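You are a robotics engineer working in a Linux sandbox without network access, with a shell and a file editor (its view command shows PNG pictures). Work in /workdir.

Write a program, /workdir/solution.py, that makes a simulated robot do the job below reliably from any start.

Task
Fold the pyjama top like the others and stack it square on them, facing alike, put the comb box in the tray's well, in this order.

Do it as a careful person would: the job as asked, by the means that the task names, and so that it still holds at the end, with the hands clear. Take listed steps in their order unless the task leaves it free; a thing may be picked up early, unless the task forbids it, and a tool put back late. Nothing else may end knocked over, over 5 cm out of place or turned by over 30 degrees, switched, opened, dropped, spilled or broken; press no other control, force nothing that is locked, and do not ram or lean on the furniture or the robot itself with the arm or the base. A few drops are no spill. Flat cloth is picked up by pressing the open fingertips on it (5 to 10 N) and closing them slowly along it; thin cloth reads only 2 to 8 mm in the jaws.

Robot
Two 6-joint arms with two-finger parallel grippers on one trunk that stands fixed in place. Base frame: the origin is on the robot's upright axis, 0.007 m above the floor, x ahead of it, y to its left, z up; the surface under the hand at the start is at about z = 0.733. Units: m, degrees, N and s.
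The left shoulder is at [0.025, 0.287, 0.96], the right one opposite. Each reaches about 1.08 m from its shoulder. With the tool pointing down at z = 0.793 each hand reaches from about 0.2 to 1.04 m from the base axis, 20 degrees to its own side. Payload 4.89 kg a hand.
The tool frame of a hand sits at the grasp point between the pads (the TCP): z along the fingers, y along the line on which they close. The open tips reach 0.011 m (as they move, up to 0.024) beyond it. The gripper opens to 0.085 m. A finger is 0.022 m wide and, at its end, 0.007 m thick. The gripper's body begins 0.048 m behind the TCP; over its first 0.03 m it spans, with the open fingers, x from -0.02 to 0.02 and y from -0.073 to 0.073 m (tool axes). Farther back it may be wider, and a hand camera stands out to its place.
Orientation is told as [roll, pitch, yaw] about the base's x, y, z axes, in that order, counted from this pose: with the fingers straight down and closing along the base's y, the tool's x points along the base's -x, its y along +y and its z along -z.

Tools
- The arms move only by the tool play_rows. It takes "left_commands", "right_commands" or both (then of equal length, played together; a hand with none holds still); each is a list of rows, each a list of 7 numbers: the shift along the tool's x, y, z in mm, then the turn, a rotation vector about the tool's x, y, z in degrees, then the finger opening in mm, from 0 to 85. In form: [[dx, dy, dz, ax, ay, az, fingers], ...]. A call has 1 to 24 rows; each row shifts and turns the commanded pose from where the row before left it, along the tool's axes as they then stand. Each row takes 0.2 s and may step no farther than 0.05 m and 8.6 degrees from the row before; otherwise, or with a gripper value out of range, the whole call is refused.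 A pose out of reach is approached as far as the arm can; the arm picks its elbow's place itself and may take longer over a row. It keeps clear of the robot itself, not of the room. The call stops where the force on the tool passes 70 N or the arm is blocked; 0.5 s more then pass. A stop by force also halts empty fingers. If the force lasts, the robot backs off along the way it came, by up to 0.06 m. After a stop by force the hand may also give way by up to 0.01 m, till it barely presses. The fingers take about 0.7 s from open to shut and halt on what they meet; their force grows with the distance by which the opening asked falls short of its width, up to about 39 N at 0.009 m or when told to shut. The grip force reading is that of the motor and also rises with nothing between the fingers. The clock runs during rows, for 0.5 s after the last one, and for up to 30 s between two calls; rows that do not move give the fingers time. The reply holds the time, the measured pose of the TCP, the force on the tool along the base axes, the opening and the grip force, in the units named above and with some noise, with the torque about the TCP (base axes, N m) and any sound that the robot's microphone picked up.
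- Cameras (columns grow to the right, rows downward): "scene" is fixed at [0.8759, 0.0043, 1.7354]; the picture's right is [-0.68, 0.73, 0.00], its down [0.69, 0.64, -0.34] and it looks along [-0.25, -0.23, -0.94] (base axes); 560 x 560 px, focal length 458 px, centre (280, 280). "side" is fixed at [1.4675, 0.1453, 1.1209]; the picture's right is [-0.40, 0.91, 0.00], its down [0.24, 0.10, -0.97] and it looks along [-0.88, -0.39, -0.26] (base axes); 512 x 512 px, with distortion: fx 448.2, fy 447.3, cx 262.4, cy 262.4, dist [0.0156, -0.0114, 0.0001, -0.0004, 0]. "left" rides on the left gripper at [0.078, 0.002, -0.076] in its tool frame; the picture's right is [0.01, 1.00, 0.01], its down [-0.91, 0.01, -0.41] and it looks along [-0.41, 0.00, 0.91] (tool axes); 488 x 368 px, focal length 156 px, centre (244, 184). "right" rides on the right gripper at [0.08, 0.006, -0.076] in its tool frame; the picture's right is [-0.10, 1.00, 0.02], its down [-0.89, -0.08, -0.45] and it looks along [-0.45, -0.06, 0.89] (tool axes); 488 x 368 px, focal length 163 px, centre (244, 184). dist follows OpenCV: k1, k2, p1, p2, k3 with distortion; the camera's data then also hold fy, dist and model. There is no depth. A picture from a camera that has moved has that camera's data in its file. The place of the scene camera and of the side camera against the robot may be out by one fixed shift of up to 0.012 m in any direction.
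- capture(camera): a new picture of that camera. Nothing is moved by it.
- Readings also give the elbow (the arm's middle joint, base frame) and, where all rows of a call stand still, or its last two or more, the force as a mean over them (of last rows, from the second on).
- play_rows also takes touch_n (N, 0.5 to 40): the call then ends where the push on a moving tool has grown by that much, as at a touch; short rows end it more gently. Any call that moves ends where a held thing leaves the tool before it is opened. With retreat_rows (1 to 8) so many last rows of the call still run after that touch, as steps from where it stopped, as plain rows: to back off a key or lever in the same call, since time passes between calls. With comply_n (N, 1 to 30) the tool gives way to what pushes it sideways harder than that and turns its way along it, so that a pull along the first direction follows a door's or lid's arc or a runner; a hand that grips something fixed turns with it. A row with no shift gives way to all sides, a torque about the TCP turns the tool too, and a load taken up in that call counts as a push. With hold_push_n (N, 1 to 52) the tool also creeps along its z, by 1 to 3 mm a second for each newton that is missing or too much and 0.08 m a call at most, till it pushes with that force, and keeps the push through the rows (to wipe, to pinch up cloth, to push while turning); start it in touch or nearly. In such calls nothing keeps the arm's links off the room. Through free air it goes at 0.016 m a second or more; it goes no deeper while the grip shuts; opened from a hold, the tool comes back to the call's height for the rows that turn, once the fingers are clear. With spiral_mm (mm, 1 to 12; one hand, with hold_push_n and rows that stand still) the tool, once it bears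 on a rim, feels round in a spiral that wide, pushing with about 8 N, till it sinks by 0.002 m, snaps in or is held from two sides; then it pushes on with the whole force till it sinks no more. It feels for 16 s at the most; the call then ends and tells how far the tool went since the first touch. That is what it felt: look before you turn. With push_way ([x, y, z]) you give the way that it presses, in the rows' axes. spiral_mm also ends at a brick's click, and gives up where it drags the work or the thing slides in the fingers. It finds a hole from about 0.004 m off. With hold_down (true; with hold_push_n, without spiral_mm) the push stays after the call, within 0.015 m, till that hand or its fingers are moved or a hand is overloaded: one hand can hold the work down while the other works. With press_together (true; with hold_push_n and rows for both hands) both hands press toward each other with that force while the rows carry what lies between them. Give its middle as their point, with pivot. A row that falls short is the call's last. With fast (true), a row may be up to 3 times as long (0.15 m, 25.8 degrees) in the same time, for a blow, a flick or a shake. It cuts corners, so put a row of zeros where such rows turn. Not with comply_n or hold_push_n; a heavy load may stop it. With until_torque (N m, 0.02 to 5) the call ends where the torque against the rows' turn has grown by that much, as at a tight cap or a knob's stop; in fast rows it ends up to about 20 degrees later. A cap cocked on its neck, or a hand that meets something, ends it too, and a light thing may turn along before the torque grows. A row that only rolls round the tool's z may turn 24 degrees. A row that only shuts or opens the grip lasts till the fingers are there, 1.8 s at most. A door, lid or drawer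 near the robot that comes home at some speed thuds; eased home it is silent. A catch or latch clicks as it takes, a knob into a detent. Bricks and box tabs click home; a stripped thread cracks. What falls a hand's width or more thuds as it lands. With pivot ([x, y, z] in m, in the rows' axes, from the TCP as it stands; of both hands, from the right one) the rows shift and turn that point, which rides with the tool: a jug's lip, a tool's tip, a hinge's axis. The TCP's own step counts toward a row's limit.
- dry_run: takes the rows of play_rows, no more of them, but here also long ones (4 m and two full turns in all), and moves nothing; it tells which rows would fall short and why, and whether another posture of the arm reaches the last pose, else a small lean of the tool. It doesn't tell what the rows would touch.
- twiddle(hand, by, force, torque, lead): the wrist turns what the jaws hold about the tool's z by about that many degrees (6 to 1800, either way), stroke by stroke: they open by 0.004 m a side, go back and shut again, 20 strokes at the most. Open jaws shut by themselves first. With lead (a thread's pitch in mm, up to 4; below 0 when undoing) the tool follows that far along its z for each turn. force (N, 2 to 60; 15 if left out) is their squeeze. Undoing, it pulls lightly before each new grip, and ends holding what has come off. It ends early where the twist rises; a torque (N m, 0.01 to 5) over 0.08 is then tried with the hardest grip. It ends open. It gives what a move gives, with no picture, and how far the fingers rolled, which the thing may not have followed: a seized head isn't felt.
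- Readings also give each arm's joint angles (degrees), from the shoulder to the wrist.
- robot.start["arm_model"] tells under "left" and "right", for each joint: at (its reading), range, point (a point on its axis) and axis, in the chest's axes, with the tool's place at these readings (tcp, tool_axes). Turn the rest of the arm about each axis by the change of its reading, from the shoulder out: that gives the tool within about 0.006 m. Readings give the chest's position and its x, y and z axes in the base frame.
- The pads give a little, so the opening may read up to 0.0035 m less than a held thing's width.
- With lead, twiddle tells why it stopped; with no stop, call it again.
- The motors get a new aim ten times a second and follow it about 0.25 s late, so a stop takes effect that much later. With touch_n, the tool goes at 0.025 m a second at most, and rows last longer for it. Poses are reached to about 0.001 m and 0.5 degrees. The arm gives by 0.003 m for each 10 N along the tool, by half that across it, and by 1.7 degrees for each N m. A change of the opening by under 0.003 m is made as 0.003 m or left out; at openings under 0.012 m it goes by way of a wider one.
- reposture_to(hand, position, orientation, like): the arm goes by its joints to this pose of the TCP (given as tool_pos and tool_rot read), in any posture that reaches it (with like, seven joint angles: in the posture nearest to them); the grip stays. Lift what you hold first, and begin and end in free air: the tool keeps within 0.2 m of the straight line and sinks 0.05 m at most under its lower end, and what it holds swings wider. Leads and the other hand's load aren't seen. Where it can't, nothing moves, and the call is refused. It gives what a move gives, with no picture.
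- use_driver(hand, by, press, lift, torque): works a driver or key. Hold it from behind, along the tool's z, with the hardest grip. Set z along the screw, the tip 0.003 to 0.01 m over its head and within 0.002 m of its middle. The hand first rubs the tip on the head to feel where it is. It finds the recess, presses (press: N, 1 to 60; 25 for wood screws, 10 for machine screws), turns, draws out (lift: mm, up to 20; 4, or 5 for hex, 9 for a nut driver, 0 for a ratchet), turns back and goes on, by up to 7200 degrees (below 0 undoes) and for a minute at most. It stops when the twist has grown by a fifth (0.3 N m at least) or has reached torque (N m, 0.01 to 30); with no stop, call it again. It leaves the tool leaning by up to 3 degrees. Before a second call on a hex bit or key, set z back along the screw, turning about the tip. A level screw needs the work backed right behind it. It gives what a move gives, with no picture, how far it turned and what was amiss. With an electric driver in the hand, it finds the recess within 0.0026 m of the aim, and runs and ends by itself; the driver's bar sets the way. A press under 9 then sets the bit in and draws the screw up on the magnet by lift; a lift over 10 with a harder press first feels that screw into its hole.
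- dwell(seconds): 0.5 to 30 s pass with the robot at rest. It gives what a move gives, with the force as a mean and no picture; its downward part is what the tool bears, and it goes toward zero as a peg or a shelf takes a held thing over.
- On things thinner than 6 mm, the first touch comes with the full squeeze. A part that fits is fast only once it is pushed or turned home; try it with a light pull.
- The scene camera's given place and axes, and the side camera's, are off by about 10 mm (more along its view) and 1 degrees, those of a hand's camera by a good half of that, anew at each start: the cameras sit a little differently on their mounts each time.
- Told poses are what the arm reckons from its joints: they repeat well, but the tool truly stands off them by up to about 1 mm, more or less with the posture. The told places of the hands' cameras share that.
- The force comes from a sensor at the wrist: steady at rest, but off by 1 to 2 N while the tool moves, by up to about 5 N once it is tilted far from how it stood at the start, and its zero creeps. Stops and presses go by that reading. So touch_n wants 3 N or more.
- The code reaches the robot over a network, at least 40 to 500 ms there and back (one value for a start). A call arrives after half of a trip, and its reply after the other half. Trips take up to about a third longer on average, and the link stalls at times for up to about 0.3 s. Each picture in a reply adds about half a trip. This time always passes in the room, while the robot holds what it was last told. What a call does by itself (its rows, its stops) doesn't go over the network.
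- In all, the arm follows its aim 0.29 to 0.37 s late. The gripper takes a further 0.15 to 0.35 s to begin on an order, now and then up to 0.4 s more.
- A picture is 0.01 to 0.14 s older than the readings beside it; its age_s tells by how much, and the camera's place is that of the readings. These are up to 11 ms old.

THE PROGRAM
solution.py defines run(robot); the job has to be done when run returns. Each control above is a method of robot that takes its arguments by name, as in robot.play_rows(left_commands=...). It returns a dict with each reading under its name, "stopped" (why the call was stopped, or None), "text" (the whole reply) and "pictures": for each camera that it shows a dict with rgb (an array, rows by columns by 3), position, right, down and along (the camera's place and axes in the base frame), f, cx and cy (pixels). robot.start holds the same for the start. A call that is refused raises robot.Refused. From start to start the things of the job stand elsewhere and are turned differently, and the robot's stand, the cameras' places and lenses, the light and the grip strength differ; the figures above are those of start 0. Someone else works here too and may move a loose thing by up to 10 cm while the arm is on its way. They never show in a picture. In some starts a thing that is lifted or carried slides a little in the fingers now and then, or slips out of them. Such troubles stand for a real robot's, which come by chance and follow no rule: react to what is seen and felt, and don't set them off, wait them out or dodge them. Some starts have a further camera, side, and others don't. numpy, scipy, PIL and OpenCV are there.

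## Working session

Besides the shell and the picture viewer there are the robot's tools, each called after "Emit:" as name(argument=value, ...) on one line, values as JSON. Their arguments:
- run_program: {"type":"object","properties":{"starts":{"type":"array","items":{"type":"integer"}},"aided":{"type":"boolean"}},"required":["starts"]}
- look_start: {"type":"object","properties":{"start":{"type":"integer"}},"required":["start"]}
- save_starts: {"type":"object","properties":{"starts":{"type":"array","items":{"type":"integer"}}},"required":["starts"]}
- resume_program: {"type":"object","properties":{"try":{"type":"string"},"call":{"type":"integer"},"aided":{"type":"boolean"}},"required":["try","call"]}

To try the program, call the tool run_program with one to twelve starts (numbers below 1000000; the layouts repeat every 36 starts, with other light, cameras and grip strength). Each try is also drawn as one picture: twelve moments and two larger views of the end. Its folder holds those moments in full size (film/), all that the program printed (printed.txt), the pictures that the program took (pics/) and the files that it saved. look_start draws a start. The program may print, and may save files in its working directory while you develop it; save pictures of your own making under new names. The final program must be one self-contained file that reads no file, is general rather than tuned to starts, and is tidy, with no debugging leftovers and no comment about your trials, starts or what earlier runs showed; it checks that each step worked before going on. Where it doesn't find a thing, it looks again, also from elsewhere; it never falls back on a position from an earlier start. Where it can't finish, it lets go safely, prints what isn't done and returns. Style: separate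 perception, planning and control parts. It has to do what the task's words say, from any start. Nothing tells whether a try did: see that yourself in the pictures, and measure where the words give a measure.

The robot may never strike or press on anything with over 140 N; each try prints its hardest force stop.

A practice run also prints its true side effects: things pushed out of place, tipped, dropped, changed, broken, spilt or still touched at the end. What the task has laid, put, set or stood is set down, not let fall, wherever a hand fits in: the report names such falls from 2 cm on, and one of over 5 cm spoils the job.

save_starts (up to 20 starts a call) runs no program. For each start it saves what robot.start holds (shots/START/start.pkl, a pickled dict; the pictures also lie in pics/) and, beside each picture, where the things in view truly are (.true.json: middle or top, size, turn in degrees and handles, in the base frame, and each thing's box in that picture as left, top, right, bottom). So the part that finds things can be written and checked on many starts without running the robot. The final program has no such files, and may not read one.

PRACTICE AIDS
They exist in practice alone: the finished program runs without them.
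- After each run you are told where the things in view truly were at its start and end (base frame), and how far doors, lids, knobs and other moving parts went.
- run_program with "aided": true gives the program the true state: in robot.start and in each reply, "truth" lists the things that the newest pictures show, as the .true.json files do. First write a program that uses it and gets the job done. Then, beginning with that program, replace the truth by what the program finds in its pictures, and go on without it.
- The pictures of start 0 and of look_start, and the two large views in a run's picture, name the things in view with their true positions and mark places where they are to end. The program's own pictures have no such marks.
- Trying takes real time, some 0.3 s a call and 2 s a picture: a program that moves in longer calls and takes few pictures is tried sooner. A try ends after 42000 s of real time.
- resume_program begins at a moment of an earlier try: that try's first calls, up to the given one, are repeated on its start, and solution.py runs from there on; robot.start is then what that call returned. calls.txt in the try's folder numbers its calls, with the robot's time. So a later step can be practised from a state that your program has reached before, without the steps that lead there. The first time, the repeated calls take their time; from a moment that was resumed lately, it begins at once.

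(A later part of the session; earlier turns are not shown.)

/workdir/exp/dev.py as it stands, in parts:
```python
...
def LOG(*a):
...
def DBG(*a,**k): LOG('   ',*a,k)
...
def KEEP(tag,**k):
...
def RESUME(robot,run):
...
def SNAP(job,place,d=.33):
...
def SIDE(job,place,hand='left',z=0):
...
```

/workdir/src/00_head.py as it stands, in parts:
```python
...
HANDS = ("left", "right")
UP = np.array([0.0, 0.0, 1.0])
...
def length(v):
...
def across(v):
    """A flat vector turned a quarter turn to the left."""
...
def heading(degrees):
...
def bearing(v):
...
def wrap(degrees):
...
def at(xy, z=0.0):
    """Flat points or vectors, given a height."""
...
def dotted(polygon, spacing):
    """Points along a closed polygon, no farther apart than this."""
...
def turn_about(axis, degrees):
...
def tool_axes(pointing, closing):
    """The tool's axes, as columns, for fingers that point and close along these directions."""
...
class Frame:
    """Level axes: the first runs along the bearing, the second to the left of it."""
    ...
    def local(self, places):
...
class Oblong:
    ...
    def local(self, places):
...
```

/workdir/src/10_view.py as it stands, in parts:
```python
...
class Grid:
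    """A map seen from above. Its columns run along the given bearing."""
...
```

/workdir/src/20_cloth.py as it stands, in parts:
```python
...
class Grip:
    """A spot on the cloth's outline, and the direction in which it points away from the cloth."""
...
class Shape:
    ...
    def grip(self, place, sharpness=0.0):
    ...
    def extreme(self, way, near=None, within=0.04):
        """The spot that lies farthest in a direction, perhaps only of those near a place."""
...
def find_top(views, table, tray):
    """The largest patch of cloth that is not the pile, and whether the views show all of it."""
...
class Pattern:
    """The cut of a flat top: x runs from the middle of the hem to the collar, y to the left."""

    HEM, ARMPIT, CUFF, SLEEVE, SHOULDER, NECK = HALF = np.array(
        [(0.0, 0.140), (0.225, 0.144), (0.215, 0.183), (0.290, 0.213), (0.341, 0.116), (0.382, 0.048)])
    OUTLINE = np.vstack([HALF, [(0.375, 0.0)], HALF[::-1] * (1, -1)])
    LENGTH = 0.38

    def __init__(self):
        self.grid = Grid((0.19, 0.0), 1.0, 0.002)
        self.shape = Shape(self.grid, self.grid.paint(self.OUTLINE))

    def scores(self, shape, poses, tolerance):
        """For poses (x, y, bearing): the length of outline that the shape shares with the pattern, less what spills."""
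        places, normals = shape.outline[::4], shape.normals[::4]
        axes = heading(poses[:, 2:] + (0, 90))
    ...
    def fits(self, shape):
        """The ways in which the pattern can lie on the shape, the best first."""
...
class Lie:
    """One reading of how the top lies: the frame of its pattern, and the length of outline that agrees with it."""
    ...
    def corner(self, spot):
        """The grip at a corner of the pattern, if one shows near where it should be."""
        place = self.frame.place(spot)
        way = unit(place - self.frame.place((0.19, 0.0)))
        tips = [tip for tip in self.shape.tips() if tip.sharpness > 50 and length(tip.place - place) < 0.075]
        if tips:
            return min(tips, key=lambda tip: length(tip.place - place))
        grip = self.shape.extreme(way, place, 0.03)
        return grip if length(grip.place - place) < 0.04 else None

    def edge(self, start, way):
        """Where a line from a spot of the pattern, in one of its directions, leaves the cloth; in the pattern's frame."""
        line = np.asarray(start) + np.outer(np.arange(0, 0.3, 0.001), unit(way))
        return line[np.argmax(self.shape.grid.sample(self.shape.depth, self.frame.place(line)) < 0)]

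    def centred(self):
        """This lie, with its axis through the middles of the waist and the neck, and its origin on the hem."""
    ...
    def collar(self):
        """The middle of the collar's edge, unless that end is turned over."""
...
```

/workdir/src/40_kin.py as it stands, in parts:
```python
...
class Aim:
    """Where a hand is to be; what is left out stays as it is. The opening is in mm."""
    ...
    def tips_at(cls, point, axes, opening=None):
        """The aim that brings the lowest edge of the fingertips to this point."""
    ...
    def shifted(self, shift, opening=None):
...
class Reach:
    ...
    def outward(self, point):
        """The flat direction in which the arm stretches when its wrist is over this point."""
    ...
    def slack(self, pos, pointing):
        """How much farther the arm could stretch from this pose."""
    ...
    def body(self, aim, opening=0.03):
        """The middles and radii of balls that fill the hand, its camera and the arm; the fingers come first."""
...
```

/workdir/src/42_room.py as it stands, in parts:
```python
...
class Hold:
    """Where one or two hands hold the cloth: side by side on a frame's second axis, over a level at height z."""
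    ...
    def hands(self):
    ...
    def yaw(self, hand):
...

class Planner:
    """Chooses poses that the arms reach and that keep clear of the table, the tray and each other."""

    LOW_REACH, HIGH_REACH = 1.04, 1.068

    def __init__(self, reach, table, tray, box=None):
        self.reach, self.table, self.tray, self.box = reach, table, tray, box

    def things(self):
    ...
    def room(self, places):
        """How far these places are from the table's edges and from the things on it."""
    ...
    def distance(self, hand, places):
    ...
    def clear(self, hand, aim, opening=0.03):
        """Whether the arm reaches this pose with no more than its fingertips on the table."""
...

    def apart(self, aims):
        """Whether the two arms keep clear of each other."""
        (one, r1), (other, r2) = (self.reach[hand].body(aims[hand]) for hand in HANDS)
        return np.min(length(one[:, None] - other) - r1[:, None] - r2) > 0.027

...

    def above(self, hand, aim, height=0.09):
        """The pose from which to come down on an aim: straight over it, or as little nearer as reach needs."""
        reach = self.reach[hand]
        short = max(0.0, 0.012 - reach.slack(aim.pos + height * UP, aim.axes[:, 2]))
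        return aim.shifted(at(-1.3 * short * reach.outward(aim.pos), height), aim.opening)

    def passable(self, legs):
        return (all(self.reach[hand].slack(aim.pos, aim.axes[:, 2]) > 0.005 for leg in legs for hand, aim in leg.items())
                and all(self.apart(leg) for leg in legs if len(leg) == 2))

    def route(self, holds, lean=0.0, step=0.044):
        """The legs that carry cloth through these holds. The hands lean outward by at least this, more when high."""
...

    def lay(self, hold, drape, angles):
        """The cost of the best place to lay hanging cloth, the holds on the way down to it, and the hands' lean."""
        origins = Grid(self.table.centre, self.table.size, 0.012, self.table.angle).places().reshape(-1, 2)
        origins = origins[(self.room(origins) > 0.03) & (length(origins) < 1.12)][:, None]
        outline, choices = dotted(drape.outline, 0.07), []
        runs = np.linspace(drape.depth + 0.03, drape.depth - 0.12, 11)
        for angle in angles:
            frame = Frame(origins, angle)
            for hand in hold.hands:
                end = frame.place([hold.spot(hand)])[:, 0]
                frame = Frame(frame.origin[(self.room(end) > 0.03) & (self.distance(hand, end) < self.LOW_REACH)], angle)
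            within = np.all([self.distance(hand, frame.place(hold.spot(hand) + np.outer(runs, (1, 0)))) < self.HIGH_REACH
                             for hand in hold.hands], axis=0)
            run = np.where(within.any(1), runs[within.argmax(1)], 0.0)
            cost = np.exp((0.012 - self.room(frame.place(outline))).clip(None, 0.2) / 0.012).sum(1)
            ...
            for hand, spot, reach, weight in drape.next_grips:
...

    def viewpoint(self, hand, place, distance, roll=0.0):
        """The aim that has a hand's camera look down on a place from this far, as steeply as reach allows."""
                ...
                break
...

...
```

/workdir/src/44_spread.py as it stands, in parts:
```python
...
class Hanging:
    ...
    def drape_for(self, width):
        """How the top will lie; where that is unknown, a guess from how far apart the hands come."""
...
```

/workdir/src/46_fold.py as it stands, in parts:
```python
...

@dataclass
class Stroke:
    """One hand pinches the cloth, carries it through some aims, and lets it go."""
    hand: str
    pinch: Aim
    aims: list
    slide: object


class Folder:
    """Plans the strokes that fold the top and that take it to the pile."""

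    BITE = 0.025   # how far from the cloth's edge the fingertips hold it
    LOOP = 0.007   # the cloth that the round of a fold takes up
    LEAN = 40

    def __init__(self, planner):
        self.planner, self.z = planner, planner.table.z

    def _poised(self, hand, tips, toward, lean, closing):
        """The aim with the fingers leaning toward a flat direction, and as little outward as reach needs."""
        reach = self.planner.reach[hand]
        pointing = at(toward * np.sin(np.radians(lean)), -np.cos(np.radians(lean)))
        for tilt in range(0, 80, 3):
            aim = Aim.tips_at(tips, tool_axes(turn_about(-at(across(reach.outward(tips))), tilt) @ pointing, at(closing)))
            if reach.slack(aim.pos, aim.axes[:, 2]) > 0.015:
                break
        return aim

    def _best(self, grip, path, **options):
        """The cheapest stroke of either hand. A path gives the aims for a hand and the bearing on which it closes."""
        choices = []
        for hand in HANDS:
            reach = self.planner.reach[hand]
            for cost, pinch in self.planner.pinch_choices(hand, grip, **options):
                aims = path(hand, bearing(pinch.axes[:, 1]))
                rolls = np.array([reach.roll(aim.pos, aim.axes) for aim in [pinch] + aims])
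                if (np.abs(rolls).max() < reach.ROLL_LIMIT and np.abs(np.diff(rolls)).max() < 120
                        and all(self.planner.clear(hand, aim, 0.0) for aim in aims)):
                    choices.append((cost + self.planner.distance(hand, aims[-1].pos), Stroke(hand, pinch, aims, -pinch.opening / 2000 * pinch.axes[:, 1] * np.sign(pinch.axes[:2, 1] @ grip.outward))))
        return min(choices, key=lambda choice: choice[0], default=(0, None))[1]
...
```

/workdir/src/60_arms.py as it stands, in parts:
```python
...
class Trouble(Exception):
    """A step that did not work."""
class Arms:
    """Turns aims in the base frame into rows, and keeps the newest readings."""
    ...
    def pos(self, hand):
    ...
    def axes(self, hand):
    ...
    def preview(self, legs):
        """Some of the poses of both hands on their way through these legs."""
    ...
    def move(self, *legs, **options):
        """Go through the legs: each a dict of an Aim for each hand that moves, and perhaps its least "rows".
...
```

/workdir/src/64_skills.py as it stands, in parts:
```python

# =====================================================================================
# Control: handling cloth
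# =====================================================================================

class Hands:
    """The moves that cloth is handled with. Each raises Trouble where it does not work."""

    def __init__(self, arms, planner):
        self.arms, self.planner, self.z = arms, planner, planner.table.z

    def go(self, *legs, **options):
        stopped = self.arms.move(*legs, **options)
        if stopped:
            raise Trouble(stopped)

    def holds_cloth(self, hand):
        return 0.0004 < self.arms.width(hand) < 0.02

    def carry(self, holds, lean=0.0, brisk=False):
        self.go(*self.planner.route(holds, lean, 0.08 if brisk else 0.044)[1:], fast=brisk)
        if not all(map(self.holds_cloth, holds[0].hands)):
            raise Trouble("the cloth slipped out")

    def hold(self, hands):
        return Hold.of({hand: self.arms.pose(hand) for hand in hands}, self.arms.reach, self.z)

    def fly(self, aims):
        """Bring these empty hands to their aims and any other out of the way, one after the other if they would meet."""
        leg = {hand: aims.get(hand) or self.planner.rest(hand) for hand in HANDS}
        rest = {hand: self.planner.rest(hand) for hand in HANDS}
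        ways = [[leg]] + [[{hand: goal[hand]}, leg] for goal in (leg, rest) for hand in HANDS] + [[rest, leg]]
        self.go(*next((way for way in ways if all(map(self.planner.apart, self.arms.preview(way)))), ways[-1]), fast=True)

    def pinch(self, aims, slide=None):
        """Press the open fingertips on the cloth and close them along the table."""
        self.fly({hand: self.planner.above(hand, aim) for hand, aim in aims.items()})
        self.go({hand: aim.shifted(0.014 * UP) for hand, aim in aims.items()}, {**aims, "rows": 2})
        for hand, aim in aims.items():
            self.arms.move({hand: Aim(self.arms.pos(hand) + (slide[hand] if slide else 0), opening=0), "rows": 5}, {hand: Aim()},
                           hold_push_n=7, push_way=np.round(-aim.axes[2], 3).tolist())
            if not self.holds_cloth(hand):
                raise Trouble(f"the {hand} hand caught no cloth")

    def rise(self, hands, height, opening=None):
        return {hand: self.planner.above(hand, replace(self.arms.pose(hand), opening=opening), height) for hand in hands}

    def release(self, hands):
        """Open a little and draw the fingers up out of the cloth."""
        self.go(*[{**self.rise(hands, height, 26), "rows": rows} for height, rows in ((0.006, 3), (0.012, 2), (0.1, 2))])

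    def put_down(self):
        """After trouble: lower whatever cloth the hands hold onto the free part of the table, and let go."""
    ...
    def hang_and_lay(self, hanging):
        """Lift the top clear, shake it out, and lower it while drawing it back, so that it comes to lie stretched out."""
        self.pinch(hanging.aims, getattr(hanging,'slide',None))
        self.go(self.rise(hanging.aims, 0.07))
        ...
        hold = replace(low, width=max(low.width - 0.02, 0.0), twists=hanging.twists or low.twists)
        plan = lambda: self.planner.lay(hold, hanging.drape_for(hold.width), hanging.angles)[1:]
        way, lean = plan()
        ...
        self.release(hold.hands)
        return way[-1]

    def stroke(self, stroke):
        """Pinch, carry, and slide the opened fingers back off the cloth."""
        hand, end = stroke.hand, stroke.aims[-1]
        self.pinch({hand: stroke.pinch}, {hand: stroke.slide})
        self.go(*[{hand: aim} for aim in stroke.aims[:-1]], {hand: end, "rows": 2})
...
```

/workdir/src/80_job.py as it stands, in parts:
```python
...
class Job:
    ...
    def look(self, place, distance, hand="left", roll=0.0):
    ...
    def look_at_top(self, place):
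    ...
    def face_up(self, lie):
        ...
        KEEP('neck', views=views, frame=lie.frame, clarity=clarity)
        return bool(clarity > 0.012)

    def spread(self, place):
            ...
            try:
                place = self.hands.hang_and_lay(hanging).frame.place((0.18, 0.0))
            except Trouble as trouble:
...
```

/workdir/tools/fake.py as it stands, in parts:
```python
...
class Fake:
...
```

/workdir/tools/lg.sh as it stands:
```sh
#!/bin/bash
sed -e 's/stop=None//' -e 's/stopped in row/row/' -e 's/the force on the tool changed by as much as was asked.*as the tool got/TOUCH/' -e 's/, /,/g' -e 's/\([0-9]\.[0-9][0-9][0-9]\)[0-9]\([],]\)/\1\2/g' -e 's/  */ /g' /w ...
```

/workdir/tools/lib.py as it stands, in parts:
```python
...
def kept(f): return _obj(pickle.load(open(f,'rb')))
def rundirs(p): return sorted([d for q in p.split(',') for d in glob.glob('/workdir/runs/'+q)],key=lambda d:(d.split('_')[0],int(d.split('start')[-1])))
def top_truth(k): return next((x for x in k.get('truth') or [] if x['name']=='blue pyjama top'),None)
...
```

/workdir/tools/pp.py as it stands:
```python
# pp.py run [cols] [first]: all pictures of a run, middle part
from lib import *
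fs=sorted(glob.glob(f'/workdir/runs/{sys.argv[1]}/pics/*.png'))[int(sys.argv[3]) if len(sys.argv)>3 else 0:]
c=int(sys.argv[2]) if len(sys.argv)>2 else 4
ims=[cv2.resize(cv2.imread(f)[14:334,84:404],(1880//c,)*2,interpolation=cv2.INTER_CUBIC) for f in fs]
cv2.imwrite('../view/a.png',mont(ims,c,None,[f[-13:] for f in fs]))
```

View /workdir/view/a.png

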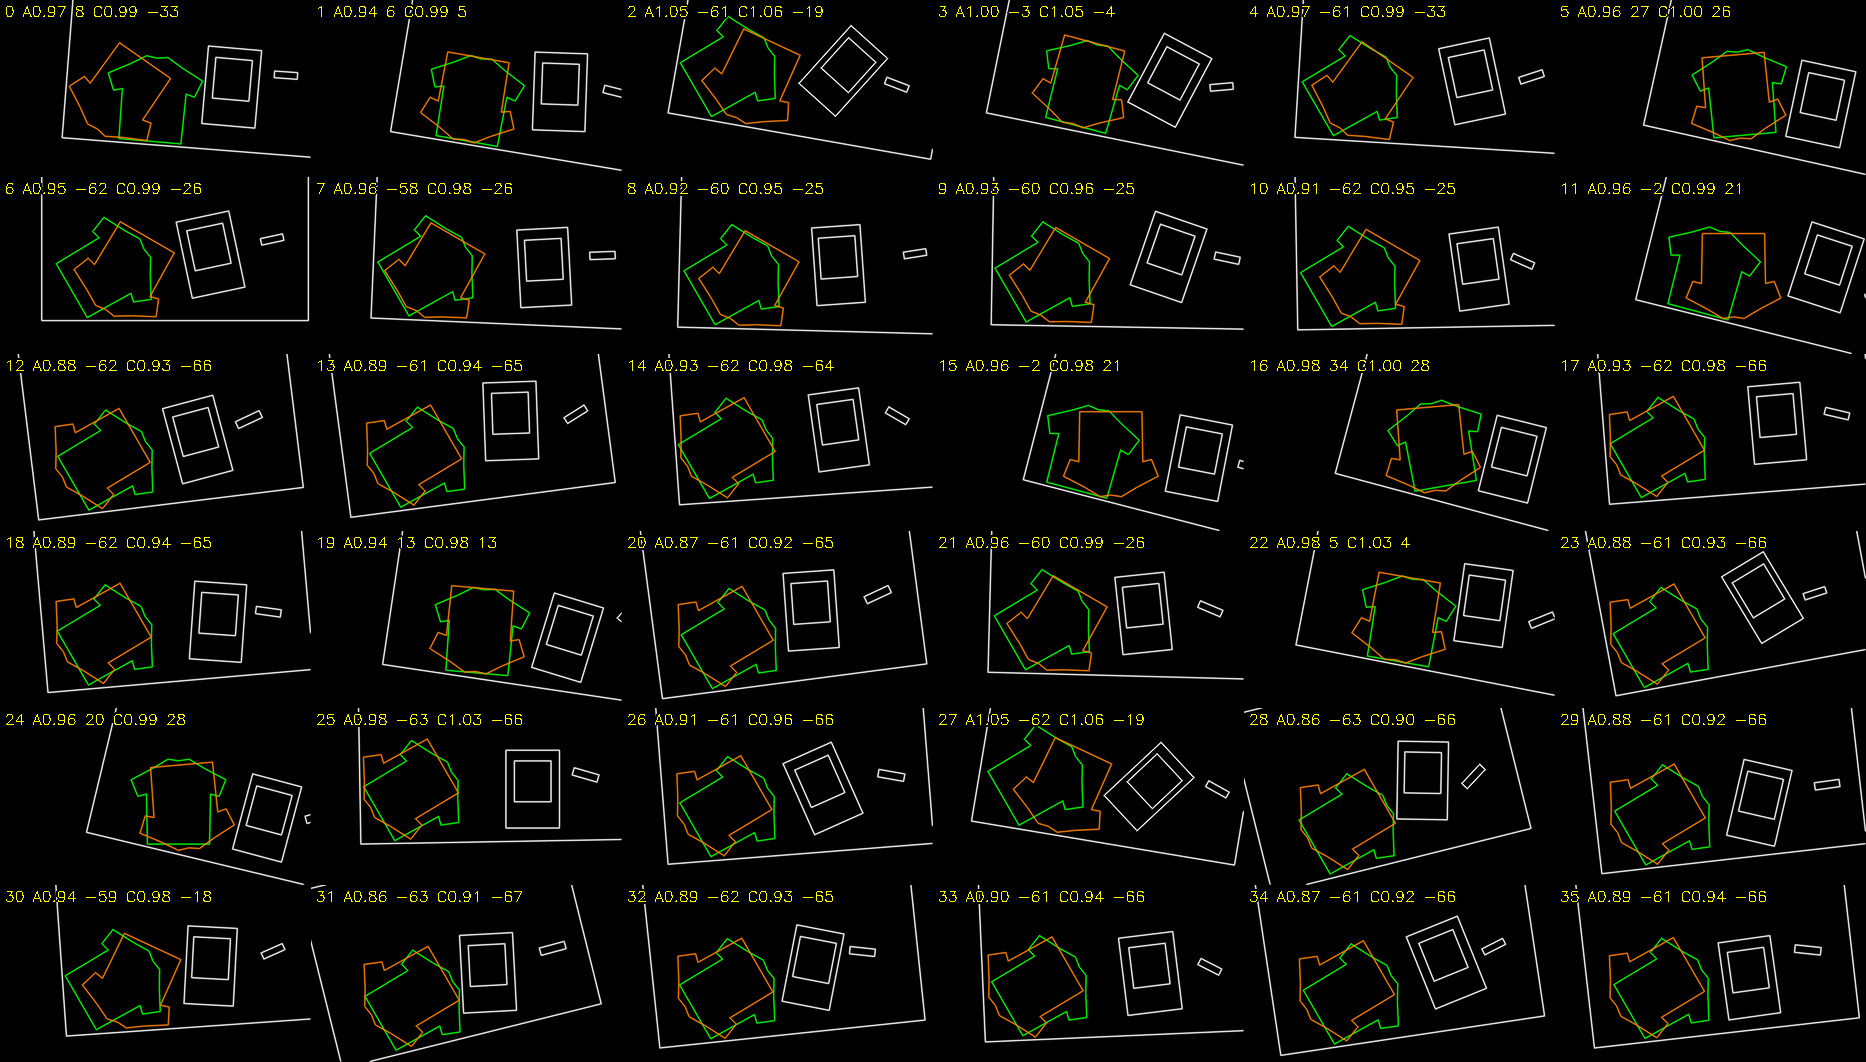

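```bash
cd /workdir; python3 - <<'E'
p='/workdir/src/42_room.py'; s=open(p).read()

a=s.index('@dataclass\nclass Drape'); b=s.index('class Planner')
s=s[:a]+'''@dataclass
class Pinch:
    """An aim that has the open fingertips on the cloth's edge, and the direction from the outer finger to the inner."""
    aim: Aim
    inward: np.ndarray
    cost: float


@dataclass
class Drape:
    """How held cloth will lie in its hold's frame, and which spots are to be in reach then: (hand, spot, reach, weight)."""
    outline: np.ndarray
    next_grips: tuple = ()

    @property
    def depth(self):
        """How far the cloth reaches from the hands: away from the robot if positive."""
        return max(np.asarray(self.outline)[:, 0], key=abs)

    def turned_over(self):
        return Drape(np.multiply(self.outline, (-1, 1)),
                     [(hand, np.multiply(spot, (-1, 1)), *rest) for hand, spot, *rest in self.next_grips])


'''+s[b:]

a=s.index('    def apart('); b=s.index('    def above(')
s=s[:a]+'''    def gap(self, aims):
        """How much more room there is between the two arms than they need."""
        (one, r1), (other, r2) = (self.reach[hand].body(aims[hand]) for hand in HANDS)
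        return np.min(length(one[:, None] - other) - r1[:, None] - r2) - 0.034

    def pinches(self, hand, grip, skew=90, opening=30):
        """The best pinch at a grip, either way round, that closes at most skew degrees off the grip's direction."""
        reach, found = self.reach[hand], []
        stances = sorted(product(range(-skew, skew + 1, 15), range(-45, 46, 5)), key=lambda s: abs(s[0]) + 0.8 * abs(s[1]))
        for off, lean in stances if self.distance(hand, grip.place) < 1.07 else ():
            closing = heading(bearing(grip.outward) + off)
            pointing = at(across(closing) * np.sin(np.radians(lean)), -np.cos(np.radians(lean)))
            spot = at(grip.place - 0.01 * grip.outward, self.table.z)
            for sign in (1, -1):
                aim = Aim.tips_at(spot, tool_axes(pointing, sign * at(closing)), opening)
                roll = abs(reach.roll(aim.pos, aim.axes))
                if roll < reach.ROLL_LIMIT and self.clear(hand, aim, opening / 1000):
                    found.append(Pinch(aim, -closing * np.cos(np.radians(off)), (abs(off) + abs(lean) + 0.1 * roll) / 100))
            if found:
                break
        return sorted(found, key=lambda pinch: pinch.cost)

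'''+s[b:]
s=s.replace("all(self.apart(leg) for leg","all(self.gap(leg) > 0 for leg")

a=s.index('    def lay('); b=s.index('    def viewpoint(')
s=s[:a]+'''    def _places(self, hold, drape, angle):
        """The cheapest frames of one bearing in which to lay a drape, each with its cost and its run-up."""
        origins = Grid(self.table.centre, self.table.size, 0.012, self.table.angle).places().reshape(-1, 2)
        frame = Frame(origins[length(origins) < 1.12][:, None], angle)
        for hand in hold.hands:
            end = frame.place([hold.spot(hand)])[:, 0]
            frame = Frame(frame.origin[(self.room(end) > 0.03) & (self.distance(hand, end) < self.LOW_REACH)], angle)
        runs = drape.depth + np.sign(drape.depth) * np.linspace(0.03, -0.12, 11)
        within = np.all([self.distance(hand, frame.place(hold.spot(hand) + np.outer(runs, (1, 0)))) < self.HIGH_REACH
                         for hand in hold.hands], axis=0)
        run = np.where(within.any(1), runs[within.argmax(1)], 0.0)
        cost = np.exp((0.012 - self.room(frame.place(dotted(drape.outline, 0.07)))).clip(None, 0.2) / 0.012).sum(1)
        cost += ((runs[0] - run) / 0.07) ** 2 + 0.3 * self.distance("left", frame.place([(drape.depth / 2, 0)]))[:, 0]
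        cost += (angle / 50) ** 2 if hold.width else 0.0
        for hand, spot, reach, weight in drape.next_grips:
            cost += weight * np.logaddexp(0, (self.distance(hand, frame.place([spot]))[:, 0] - reach) / 0.03)
        return [(cost[i], Frame(frame.origin[i, 0], angle), run[i], drape.depth) for i in np.argsort(cost)[:12:5]]

    def lay(self, hold, drapes):
        """The cost of the best place to lay hanging cloth, the holds on the way down to it, and the hands' lean."""
        angles = range(-60, 41, 5) if hold.width else range(-150, -19, 10)
        places = [place for drape, angle in product(drapes, angles) for place in self._places(hold, drape, angle)]
        for (cost, frame, run, depth), lean in product(sorted(places, key=lambda place: place[0])[:30], (0.0, 32.0)):
            path = ((abs(run), abs(depth) + 0.04), (abs(run) - 0.05, abs(depth) - 0.03), (0.13, 0.11), (0.02, 0.035), (0, 0.015))
            way = [replace(hold, frame=Frame(frame.place((np.sign(depth) * ahead, 0.0)), frame.angle), height=height)
                   for ahead, height in path]
            if self.passable(self.route(way, lean, 0.06)):
                return cost, way, lean
        return np.inf, [], 0.0

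'''+s[b:]
open(p,'w').write(s)

open('/workdir/src/44_spread.py','w').write('''

# =====================================================================================
# Planning: from a heap to a flat top, face down
# =====================================================================================

@dataclass
class Hanging:
    """One go at spreading the top: pinch it, let it hang with the hands twisted thus, lay it out as one of the drapes."""
    name: str
    pinches: dict
    drapes: list = None
    twists: dict = None

    def drapes_for(self, width):
        """How the top may lie; where that is unknown, guesses from how far apart the hands come."""
        depth = 0.28 if width > 0.38 else 0.36
        guess = Drape([(0, width / 2), (depth / 2, 0.19), (depth, 0.13), (depth, -0.13), (depth / 2, -0.19), (0, -width / 2)],
                      [("right", (0.25, -0.05), 0.98, 0.5), ("right", (0, -width / 2), 0.95, 0.5)])
        return self.drapes or [guess, guess.turned_over()]


class Spreader:
    """Chooses where to take the top next. Laid down by its shoulders it lies smooth; other holds bring those to light."""

    ROPE = Drape([(0, 0), (0.25, 0.1), (0.4, 0.08), (0.45, 0), (0.4, -0.08), (0.25, -0.1)],
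                 [("right", (0.43, 0), 0.85, 1.0), ("left", (0, 0), 0.87, 1.0)])
    LEGIBLE = 0.36

    def __init__(self, planner):
        self.planner = planner
        self.tried = []

    def rope(self, shape):
        """Hang the top from one of its tips."""
        tips = shape.tips()
        first = self.tried.count("rope") // 2 % max(len(tips), 1)
        for hand, tip in product(HANDS, tips[first:] + tips[:first]):
            if self.planner.room(tip.place) > 0.01 and (pinches := self.planner.pinches(hand, tip)):
                return Hanging("rope", {hand: pinches[0]}, [self.ROPE])
        return None

    def _two_hands(self, name, shape, left, right, drapes=None):
        """The hanging from two grips, with the fingers' pads turned into the plane of the cloth; None if out of reach."""
        frame = Frame((left.place + right.place) / 2, wrap(bearing(left.place - right.place) - 90))
        if abs(frame.angle) > 105:
            return None
        clothward = frame.angle + (0 if frame.local(shape.centre)[0] > 0 else 180)
        choices = []
        for pair in product(self.planner.pinches("left", left), self.planner.pinches("right", right)):
            aims = {hand: pinch.aim for hand, pinch in zip(HANDS, pair)}
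            if self.planner.passable([aims, {hand: self.planner.above(hand, aim) for hand, aim in aims.items()}]):
                twists = {hand: self.planner.reach[hand].yaw(pinch.aim) - frame.angle
                          + wrap(clothward - bearing(pinch.inward)) * (length(pinch.inward) > 0.6)
                          for hand, pinch in zip(HANDS, pair)}
                cost = abs(twists["left"]) + abs(twists["right"] - 60) + 0.1 * twists["left"]
                choices.append((cost, Hanging(name, dict(zip(HANDS, pair)), drapes, twists)))
        return min(choices, key=lambda choice: choice[0], default=(0, None))[1]

    def by_tips(self, shape):
        """Take two sharp tips that lie far apart, but not the same sort of pair time after time."""
        worth = lambda a, b: length(a.place - b.place) + min(a.sharpness, b.sharpness, 80) / 800
        pairs = sorted(combinations(shape.tips(), 2), key=lambda pair: -worth(*pair))
        longest = length(pairs[0][0].place - pairs[0][1].place) if pairs else 0.0
        if self.tried[-1:] == ["tips"]:
            pairs = [pair for pair in pairs if length(pair[0].place - pair[1].place) < 0.85 * longest]
        for pair in pairs:
            for left, right in (pair, pair[::-1]):
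                if length(left.place - right.place) > 0.22 and (hanging := self._two_hands("tips", shape, left, right)):
                    return hanging
        return None

    @staticmethod
    def _drape(name, spots):
        """How the top lies beyond the hands that hold it at these spots of its pattern."""
        frame = Frame((spots[0] + spots[1]) / 2, bearing(spots[0] - spots[1]) - 90)
        laid = lambda spot: frame.local(spot) * (np.sign(frame.local(Pattern.MIDDLE)[0]), 1) - (0.02, 0)
        pair = lambda spot: sorted((laid(spot * (1, side)) for side in (1, -1)), key=lambda place: -place[1])
        if name == "shoulders":
            wanted = [("left", place, 0.96, 0.5) for spot in (Pattern.WAIST, Pattern.SLEEVE) for place in pair(spot)]
        else:
            wanted = [(hand, place, 0.98, 0.7) for hand, place in zip(HANDS, pair(Pattern.SHOULDER if name == "hem" else Pattern.HEM))]
        return Drape(cv2.convexHull(laid(Pattern.OUTLINE).astype(np.float32))[:, 0], wanted)

    def by_spots(self, lie, face_up, name, spots):
        """The hanging from two spots of the pattern, and the cost of laying it down."""
        grips = [lie.shoulder(spot) if name == "shoulders" else lie.corner(spot) for spot in spots]
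        if not all(grips) or length(grips[0].place - grips[1].place) < 0.17:
            return None, np.inf
        drape = self._drape(name, spots)
        drapes = [drape, drape.turned_over()]
        if name == "shoulders":
            drapes = [drapes[face_up == bool(spots[0][1] < 0)]]
        hanging = self._two_hands(name, lie.shape, *grips, drapes)
        if not hanging:
            return None, np.inf
        hold = Hold(lie.frame, length(spots[0] - spots[1]) - 0.02, self.planner.table.z, 0.0, hanging.twists)
        return hanging, self.planner.lay(hold, drapes)[0]

    def by_pattern(self, lie, face_up):
        """Take the two known spots that lead soonest to a top laid face down by its shoulders."""
        choices = []
        for side in (1, -1):
            hem, sleeve, shoulder = (spot * (1, side) for spot in (Pattern.HEM, Pattern.SLEEVE, Pattern.SHOULDER))
            holds = [("hem", 1.4, (hem, hem * (1, -1))), ("sleeves", 2.4, (sleeve, sleeve * (1, -1))),
                     ("side", 2.6, (sleeve, hem)), ("side", 2.6, (hem, sleeve))]
            for name, goes, spots in holds + [("shoulders", 0.0, (shoulder, shoulder * (1, -1)))] * (face_up is not None):
                hanging, cost = self.by_spots(lie, face_up, name, spots)
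                DBG(name, side, goes, cost)
                choices.append((goes + 0.6 * np.log1p(cost) + 0.6 * self.tried[-3:].count(name), hanging))
        cost, hanging = min(choices, key=lambda choice: choice[0])
        return hanging if np.isfinite(cost) else None

    def choose(self, lie, face_up):
        hanging = self.by_pattern(lie, face_up) if lie.score > self.LEGIBLE else None
        if not hanging and lie.shape.area > 0.038 and self.tried[-3:] != ["tips"] * 3:
            hanging = self.by_tips(lie.shape)
        hanging = hanging or self.rope(lie.shape)
        self.tried.append(hanging.name if hanging else "nothing")
        return hanging
''')

p='/workdir/src/20_cloth.py'; s=open(p).read()
s=s.replace("(0.341, 0.116)","(0.338, 0.122)").replace("    LENGTH = 0.38\n","    MIDDLE, WAIST = np.array([(0.19, 0.0), (0.075, 0.141)])\n").replace("Grid((0.19, 0.0), 1.0","Grid(self.MIDDLE, 1.0").replace("self.frame.place((0.19, 0.0))","self.frame.place(Pattern.MIDDLE)")
s=s.replace('''    def edge(self, start, way):''','''    def shoulder(self, spot):
        """The grip at a shoulder of the pattern, if the cloth's edge runs there."""
        edge = self.edge(spot - (0.07, 0), (1, 0))
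        return Grip(self.frame.place(edge), heading(self.frame.angle + 15 * np.sign(spot[1]))) if abs(edge[0] - spot[0]) < 0.035 else None

    def edge(self, start, way):''')
open(p,'w').write(s)

p='/workdir/src/46_fold.py'; s=open(p).read()
s=s[:s.index('@dataclass')]+'''@dataclass
class Stroke:
    """One hand pinches the cloth, carries it through some aims, and lets it go."""
    hand: str
    pinch: Pinch
    aims: list


class Folder:
    """Plans the strokes that fold the top and that take it to the pile."""

    BITE = 0.025   # how far from the cloth's edge the fingertips hold it
    LOOP = 0.007   # the cloth that the round of a fold takes up
    LEAN = 40
    ARC = 0.09

    def __init__(self, planner):
        self.planner, self.z = planner, planner.table.z

    def _reaching(self, hand, tips, axes):
        """The aim for these fingertips, tilted outward from these axes as far as reach needs; and that tilt."""
        reach = self.planner.reach[hand]
        for tilt in range(0, 80, 3):
            aim = Aim.tips_at(tips, turn_about(-at(across(reach.outward(tips))), tilt) @ axes)
            if reach.slack(aim.pos, aim.axes[:, 2]) > 0.015:
                break
        return aim, tilt

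    def _best(self, grip, path, **options):
        """The cheapest stroke of either hand. A path gives fingertips and axes for a hand and its pinch."""
        choices = []
        for hand in HANDS:
            reach = self.planner.reach[hand]
            for pinch in self.planner.pinches(hand, grip, **options):
                aims, tilts = zip(*(self._reaching(hand, *pose) for pose in path(hand, pinch)))
                rolls = np.array([reach.roll(aim.pos, aim.axes) for aim in (pinch.aim, *aims)])
                if (np.abs(rolls).max() < reach.ROLL_LIMIT and np.abs(np.diff(rolls)).max() < 120
                        and all(self.planner.clear(hand, aim, 0.0) for aim in aims)):
                    choices.append((pinch.cost + max(tilts) / 100 + self.planner.distance(hand, aims[-1].pos), Stroke(hand, pinch, aims)))
        return min(choices, key=lambda choice: choice[0], default=(0, None))[1]

    def fold(self, place, crease, height, drag=0.0):
        """Turn the edge at this place over a crease, whose first axis points to that edge, and lay it at this height.

        With drag, the cloth is first drawn that far along.
        """
        out, aside = crease.local(place) - (self.BITE, 0.0)
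        way, part = heading(crease.angle), np.linspace(0, 1, 5 + int(out / 0.02))[1:]
        spots = np.column_stack([drag + out * np.cos(np.pi * part) + self.LOOP * part,
                                 min(0.8 * out, self.ARC) * np.sin(np.pi * part) + height * part, part])
        if drag:
            spots = np.vstack([(out, 0.015, 0.0), (out + drag, 0.025, 0.0), spots])

        def path(hand, pinch):
            skew = wrap(bearing(-pinch.inward) - crease.angle)
            return [(at(crease.place((x, aside)), self.z + z),
                     turn_about(-at(across(way)), self.LEAN * np.clip(2 * part - 0.8, 0, 1))
                     @ turn_about(UP, -2 * skew * part) @ pinch.aim.axes) for x, z, part in spots]

        return self._best(Grip(place, way), path, skew=30)

    def transfer(self, edge, depth, face_up, pile):
        """Hang a folded top by the middle of its folded edge, and lay it on the pile with its front up.

        The edge is a frame whose first axis points into the top.
        """
        goal = Frame(pile.place((-depth / 2, 0.0)), pile.angle)
        held = 0.03
        hang = depth - held
        high = pile.z + hang + 0.05

        def path(hand, pinch):
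            turn = wrap(goal.angle - edge.angle + (0 if face_up else 180))
            if abs(turn) > 90 and turn * self.planner.reach[hand].roll(pinch.aim.pos, pinch.aim.axes) > 0:
                turn -= 360 * np.sign(turn)
            up = [(edge.place((x, 0)), z, 0, 0) for x, z in ((0.045, self.z + 0.04), (0.08, self.z + 0.12), (0.12, high))]
            over = [(up[-1][0] * (1 - part) + pile.centre * part, high, 20 * part, turn * part) for part in (0.25, 0.5, 0.75, 1.0)]
            down = [(goal.place((x, 0)), pile.z + z, lean, turn) for x, z, lean in
                    ((depth, hang + 0.03, 35), (depth - 0.01, hang, 40), (0.7 * depth, 0.75 * hang, 45),
                     (0.4 * depth, 0.42 * hang, 50), (held, 0.016, 50))]
            return [(at(place, z), turn_about(-at(across(heading(goal.angle))), lean) @ turn_about(UP, turned) @ pinch.aim.axes)
                    for place, z, lean, turned in up + over + down]

        return self._best(Grip(edge.origin, -heading(edge.angle)), path, skew=0, opening=55)
'''
open(p,'w').write(s)

p='/workdir/src/64_skills.py'; s=open(p).read()
a=s.index('    def fly('); b=s.index('    def rise(')
s=s[:a]+'''    def fly(self, aims):
        """Bring these empty hands to their aims and any other out of the way, one after the other if they would meet."""
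        leg = {hand: aims.get(hand) or self.planner.rest(hand) for hand in HANDS}
        rest = {hand: self.planner.rest(hand) for hand in HANDS}
        ways = [[leg]] + [[{hand: goal[hand]}, leg] for goal in (leg, rest) for hand in HANDS] + [[rest, leg]]
        while ways:
            way = ways.pop(np.argmax([min(0.0, *map(self.planner.gap, self.arms.preview(way))) for way in ways]))
            if not (stopped := self.arms.move(*way, fast=True)):
                return
            if self.arms.reading["stopped"]:
                break
        raise Trouble(stopped)

    def pinch(self, pinches):
        """Press the open fingertips on the cloth, and sweep the outer one along the table up to the inner one."""
        aims = {hand: pinch.aim for hand, pinch in pinches.items()}
        self.fly({hand: self.planner.above(hand, aim) for hand, aim in aims.items()})
        self.go({hand: aim.shifted(0.014 * UP) for hand, aim in aims.items()}, {**aims, "rows": 2})
        for hand, aim in aims.items():
            shut = Aim(self.arms.pos(hand) + at(pinches[hand].inward) * aim.opening / 2000, opening=0)
            self.arms.move({hand: shut, "rows": 5}, {hand: Aim()}, hold_push_n=7, push_way=np.round(-aim.axes[2], 3).tolist())
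            if not self.holds_cloth(hand):
                raise Trouble(f"the {hand} hand caught no cloth")

'''+s[b:]
s=s.replace("self.pinch({hand: stroke.pinch}, {hand: stroke.slide})","self.pinch({hand: stroke.pinch})")
s=s.replace("self.pinch(hanging.aims, getattr(hanging,'slide',None))","self.pinch(hanging.pinches)").replace("hanging.aims","hanging.pinches")
s=s.replace("hanging.drape_for(hold.width), hanging.angles","hanging.drapes_for(hold.width)")
s=s.replace("        return way[-1]\n","        return (way[0].frame.origin + way[-1].frame.origin) / 2\n")
open(p,'w').write(s)
p='/workdir/src/80_job.py'; s=open(p).read()
s=s.replace("hang_and_lay(hanging).frame.place((0.18, 0.0))","hang_and_lay(hanging)").replace("clarity > 0.012","clarity > 0.025")
open(p,'w').write(s)
E
cat >> exp/dev.py <<'E'
def HOLD(job,place,name,face_up,pick=None):
    lie=job.pattern.fits(job.look_at_top(place))[0]; S=Spreader(job.planner); spot={'hem':Pattern.HEM,'shoulders':Pattern.SHOULDER}[name]
    hg=next(h for s in(1,-1) if (h:=S.by_spots(lie,face_up,name,(spot*(1,s),spot*(1,-s)))[0]))
    if pick is not None: hg.drapes=[hg.drapes[pick]]
    return job.hands.hang_and_lay(hg)
def FOLDALL(job,place,w=.077):
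    F=Folder(job.planner); pile=job.planner.tray.pile
    hand=min(HANDS,key=lambda h:job.planner.distance(h,pile.centre))
    lie=job.pattern.fits(job.look_at_top(place))[0].centred(); f=lie.frame; LOG(f,lie.collar())
    for side in (1,-1):
        crease=Frame(f.place((0,side*w)),f.angle+90*side)
        job.hands.stroke(F.fold(f.place(lie.edge((.075,0),(0,side))),crease,.012))
        s=SNAP(job,f.place((.19,0))); lie=replace(lie,shape=s)
        job.hands.stroke(F.fold(s.extreme(heading(f.angle+112*side),f.place((.25,side*.19)),.04).place,crease,.016))
        s=SNAP(job,f.place((.19,0))); lie=replace(lie,shape=s)
    hem,neck=lie.edge((.1,0),(-1,0)),lie.edge((.25,0),(1,0))
    up=job.planner.distance('left',f.place(neck))<job.planner.distance('left',f.place(hem))
    near,far=(neck,hem) if up else (hem,neck)
    crease=Frame(f.place((hem+neck)/2),f.angle+(0 if up else 180))
    drag=np.clip(job.planner.distance('left',f.place(far))-.8,0,.15); LOG('drag',drag,hem,neck)
    job.hands.stroke(F.fold(f.place(near),crease,.024,drag))
    s=SNAP(job,crease.place((drag-.09,0)))
    SIDE(job,s.centre)
    lie=Lie(s,Frame(s.centre,crease.angle+180),1)
    a,b=lie.edge((0,0),(-1,0)),lie.edge((0,0),(1,0)); LOG(a,b)
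    job.hands.stroke(F.transfer(Frame(lie.frame.place(a),lie.frame.angle),b[0]-a[0],up,pile))
    KEEP('pile',views=[job.look(pile.centre,.3,hand)])
    SIDE(job,pile.centre,hand,.03)
E
cat > exp/e12.py <<'E'

def run(robot):
    job=RESUME(robot,'013')
    p=HOLD(job,np.array([.8,.2]),'shoulders',True)
    job.look_at_top(p)
    p=HOLD(job,p,'hem',False,0)
    p=HOLD(job,p,'shoulders',False)
    FOLDALL(job,p)
E
./mk.sh exp/e12.py
cat > tools/f3.py <<'E'
from fake import *
lib.DBG=lib.LOG=lambda *a,**k:None
PAT=Pattern()
for d in rundirs(sys.argv[1]):
    S=kept(glob.glob(d+'/k*_survey.pkl')[0]); tab,tray=S['table'],S['tray']
    for f in sorted(glob.glob(d+'/k*_look.pkl'))[1:]:
        R=Fake(); arms=Arms(R); P=Planner(arms.reach,tab,tray); H=Hands(arms,P); t=time.time(); k=kept(f)
        s,_=find_top(k['views'],tab,tray); lie=PAT.fits(s)[0]; H.fly({'left':P.viewpoint('left',s.centre,.45)})
        l=lie.frame.local(np.array(top_truth(k)['own_corners'])); fu=bool(l[3,1]>l[2,1]) if lie.score>.5 and lie.collar() is not None else None
        hg=Spreader(P).choose(lie,fu); t1=time.time(); out=[]
        lib.LOG=lambda *a:out.append(a)
        try: w=H.hang_and_lay(hg); H.fly({'left':P.viewpoint('left',w,.45)})
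        except Trouble as e: print(f[-22:],hg.name,e); continue
        h=out[0][2]
        print(f.split('start')[1][:6],'%.2f'%lie.score,fu,hg.name,h.frame.origin.round(2),h.frame.angle,'to' if h.frame.local(w)[0]>0 else 'away',np.round(list(h.twists.values())),'%.1f'%(t1-t),R.bad[:1] or '')
E
cd tools; python3 f3.py '013*'
```

```text
1533 solution.py
0/k03_ 0.27 None tips [0.94 0.13] -10 away [90. 90.] 0.2 
0/k04_ 0.68 True shoulders [0.72 0.23] -15 to [-90.  92.] 1.3 
0/k06_ 0.43 None hem [1.02 0.11] -15 away [-90.  90.] 0.8 
0/k07_ 0.84 False shoulders [0.98 0.2 ] -10 away [-93.  91.] 0.8 
2/k03_ 0.34 None tips [1.  0.2] -20 away [90. 90.] 0.2 
2/k04_ 0.69 True sleeves [1.02 0.24] -10 away [-90.  90.] 1.0 
2/k06_ 0.45 None side [1.03 0.2 ] -30 away [90. 90.] 0.6 
2/k07_ 0.64 None hem [1.03 0.15] -25 away [-90.  90.] 1.2 
2/k08_ 0.71 False shoulders [1.03 0.19] -30 away [-91.  88.] 1.2 
2/k10_ 0.44 None tips [0.72 0.25] -15 to [89. 90.] 0.5 [('reach', 'right', array([0.793, 0.147, 0.754]))]
2/k11_ 0.61 False shoulders [1.02 0.18] -25 away [-88.  90.] 0.9 
5/k03_ 0.37 None sleeves [0.99 0.01] 0 away [90. 90.] 0.5 
5/k04_ 0.70 True sleeves [0.99 0.01] 0 away [-93.  90.] 0.9 
5/k06_ 0.70 False hem [1.05 0.01] 0 away [90. 90.] 1.2 
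5/k08_ 0.94 False shoulders [0.98 0.05] -15 away [-92.  92.] 1.8 
6/k03_ 0.29 None rope [0.81 0.44] -100 to [32.] 0.2 
6/k04_ 0.28 None tips [0.66 0.22] -5 to [90. 90.] 0.2 
6/k05_ 0.75 None hem [1.01 0.19] -20 away [-90.  90.] 1.1 
6/k06_ 0.67 True shoulders [0.72 0.31] -20 to [-89.  90.] 0.8 
6/k08_ 0.80 True shoulders [0.72 0.31] -20 to [-90.  89.] 1.0 
6/k10_ 0.75 None hem [1.01 0.18] -20 away [90. 90.] 1.1 
6/k11_ 1.01 True shoulders [0.72 0.31] -20 to [-90.  89.] 0.9 
7/k03_ 0.25 None tips [0.93 0.13] -10 away [90. 90.] 0.2 
7/k04_ 0.82 None hem [1.02 0.13] -5 away [-92.  90.] 1.2 
7/k05_ 0.65 True hem [1.03 0.11] -10 away [-90.  90.] 0.6 
7/k07_ 0.71 True shoulders [0.71 0.25] -15 to [-96.  91.] 1.1 
7/k09_ 0.73 True sleeves [0.96 0.21] 0 away [-93.  90.] 1.0 
7/k11_ 0.75 None hem [1.02 0.13] -5 away [-90.  90.] 1.5 
7/k12_ 0.51 True hem [1.02 0.11] -5 away [90. 90.] 0.7 
9/k03_ 0.27 None tips [0.65 0.16] -5 to [90. 90.] 0.2 
9/k04_ 0.62 True shoulders [0.7  0.22] -10 to [-90.  90.] 1.6 
9/k06_ 0.43 None hem [1.01 0.16] -5 away [-90.  90.] 0.9 
9/k07_ 0.59 None hem [1.01 0.16] -10 away [-90. -90.] 0.9 
9/k08_ 1.00 False shoulders [0.96 0.23] -10 away [-97.  89.] 0.9 
11/k03 0.26 None tips [0.67 0.03] -10 to [-90.  90.] 0.2 
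11/k04 0.41 None side [0.69 0.  ] 0 to [-90.  90.] 0.6 
11/k05 0.66 True shoulders [0.71 0.11] -5 to [-90. -89.] 1.3 
11/k07 0.77 True shoulders [0.71 0.11] -5 to [-90. -45.] 1.2 
11/k09 0.96 True hem [1.04 0.04] 0 away [-90. -90.] 1.4 
11/k11 1.08 True shoulders [0.97 0.04] -15 away [-90.  90.] 1.8 
11/k13 1.14 False shoulders [0.97 0.04] -15 away [-94.  92.] 1.8 
17/k03 0.31 None tips [0.96 0.17] -15 away [90. 90.] 0.2 
17/k04 0.78 True shoulders [0.71 0.27] -15 to [-90.  87.] 1.1 
17/k06 0.79 None side [0.99 0.25] -20 away [-90.  90.] 0.6 
17/k07 0.77 None hem [1.02 0.15] -15 away [-90. -90.] 1.3 
17/k08 1.00 False shoulders [0.98 0.21] -10 away [-95.  88.] 1.4 
21/k03 0.49 None sleeves [0.97 0.26] 0 away [90. 90.] 0.5 
21/k04 1.02 None hem [1.02 0.18] -20 away [-90.  91.] 0.8 
21/k05 0.57 False hem [1.02 0.18] -20 away [90. 90.] 0.8 
21/k07 0.86 False shoulders [0.97 0.23] -10 away [-86.  90.] 0.9 
26/k03 0.34 None tips [0.62 0.25] 0 to [-90.  90.] 0.2 
26/k04 0.33 None tips [0.91 0.26] -15 away [90. 90.] 0.2 
26/k05 0.33 None tips [0.62 0.25] 0 to [-90.  90.] 0.2 
26/k06 0.55 True sleeves [0.92 0.34] 0 away [-90.  90.] 0.7 
26/k07 0.82 None side [0.97 0.27] -20 away [-90.  90.] 0.6 
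26/k08 0.98 False hem [0.97 0.25] -20 away [-90.  90.] 0.9 
26/k10 0.41 None rope [0.78 0.46] -100 to [11.] 0.4 
27/k03 0.46 None sleeves [1.02 0.25] -10 away [-90.  90.] 0.5 
27/k04 0.85 None hem [1.03 0.18] -25 away [-95.  89.] 1.0 
27/k05 0.78 False hem [1.03 0.18] -25 away [90. 90.] 1.0 
27/k07 0.92 False sleeves [1.01 0.24] -10 away [-93.  89.] 0.8 
28/k03 0.40 None tips [0.84 0.36] -10 away [90. 90.] 0.3 
28/k04 0.62 True tips [0.84 0.36] -10 away [-90.  88.] 0.5 
28/k06 0.75 False side [0.59 0.36] -5 to [-90.  90.] 0.7 
28/k08 0.60 True shoulders [0.9  0.35] -20 away [-90.  90.] 1.1 
```

Emit:
resume_program(try="013_start21", call=41, aided=true)

```text
start 21: the program ran to its end; ended at 259 s after 93 calls; force stops 0; side effects: none; picture: runs/016_start21/film.png
truly, at the start (base frame, m): blue pyjama top middle [0.838, 0.066, 0.765], its own corners (two of the hem, then the upper outer ends) [[0.878, 0.123, 0.745], [0.831, 0.089, 0.759], [0.763, 0.145, 0.747], [0.825, -0.026, 0.745]], the middle of its top edge [0.723, 0.011, 0.752], 25% lying open; comb box middle [0.898, -0.448, 0.753], turned -113.0 degrees; tray's well top [0.742, -0.162, 0.749], turned -84.0 degrees; bamboo tray middle [0.878, -0.148, 0.754], turned -84.0 degrees
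truly, at the end (base frame, m): blue pyjama top middle [0.92, -0.148, 0.807], its own corners (two of the hem, then the upper outer ends) [[0.975, -0.097, 0.789], [0.934, -0.17, 0.803], [0.933, -0.141, 0.808], [1.019, -0.094, 0.781]], the middle of its top edge [0.986, -0.148, 0.789], 29% lying open; comb box middle [0.898, -0.448, 0.753], turned -113.0 degrees; tray's well top [0.742, -0.162, 0.749], turned -84.0 degrees; bamboo tray middle [0.878, -0.148, 0.754], turned -84.0 degrees; folded pyjama top middle [0.91, -0.143, 0.777]; folded pyjama top middle [0.915, -0.145, 0.758]
```

```bash
cd /workdir/tools; python3 pp.py 016_start21 4 1; ./lg.sh 016_start21 | cut -c1-200 | grep -v keep | grep -v '#'
```

```text
 84 lay shoulders Hold(frame=Frame(origin=array([0.973,0.228]),angle=-10),width=0.24151509334342536,z=0.7433704027331374,height=0.015,twists={'left': -89.99999999999999,'right': 90.00000000000001}) ru
 243 lay hem Hold(frame=Frame(origin=array([0.713,0.323]),angle=-30),width=0.22624841178048277,z=0.7433704027331374,height=0.015,twists={'left': -90.00000000000001,'right': 90.0}) run 0.392 top 0.402 
 376 lay shoulders Hold(frame=Frame(origin=array([0.974,0.24 ]),angle=-10),width=0.25494529635182456,z=0.7433704027331374,height=0.015,twists={'left': -91.60505381860514,'right': 90.02538333738966}) r
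 426 Frame(origin=array([0.634,0.296]),angle=-10.020099504433485) [0.378 0. ]
 622 drag 0.15 [-0.002 0. ] [0.372 0. ]
 679 [-0.104 0. ] [0.107 0. ]
```

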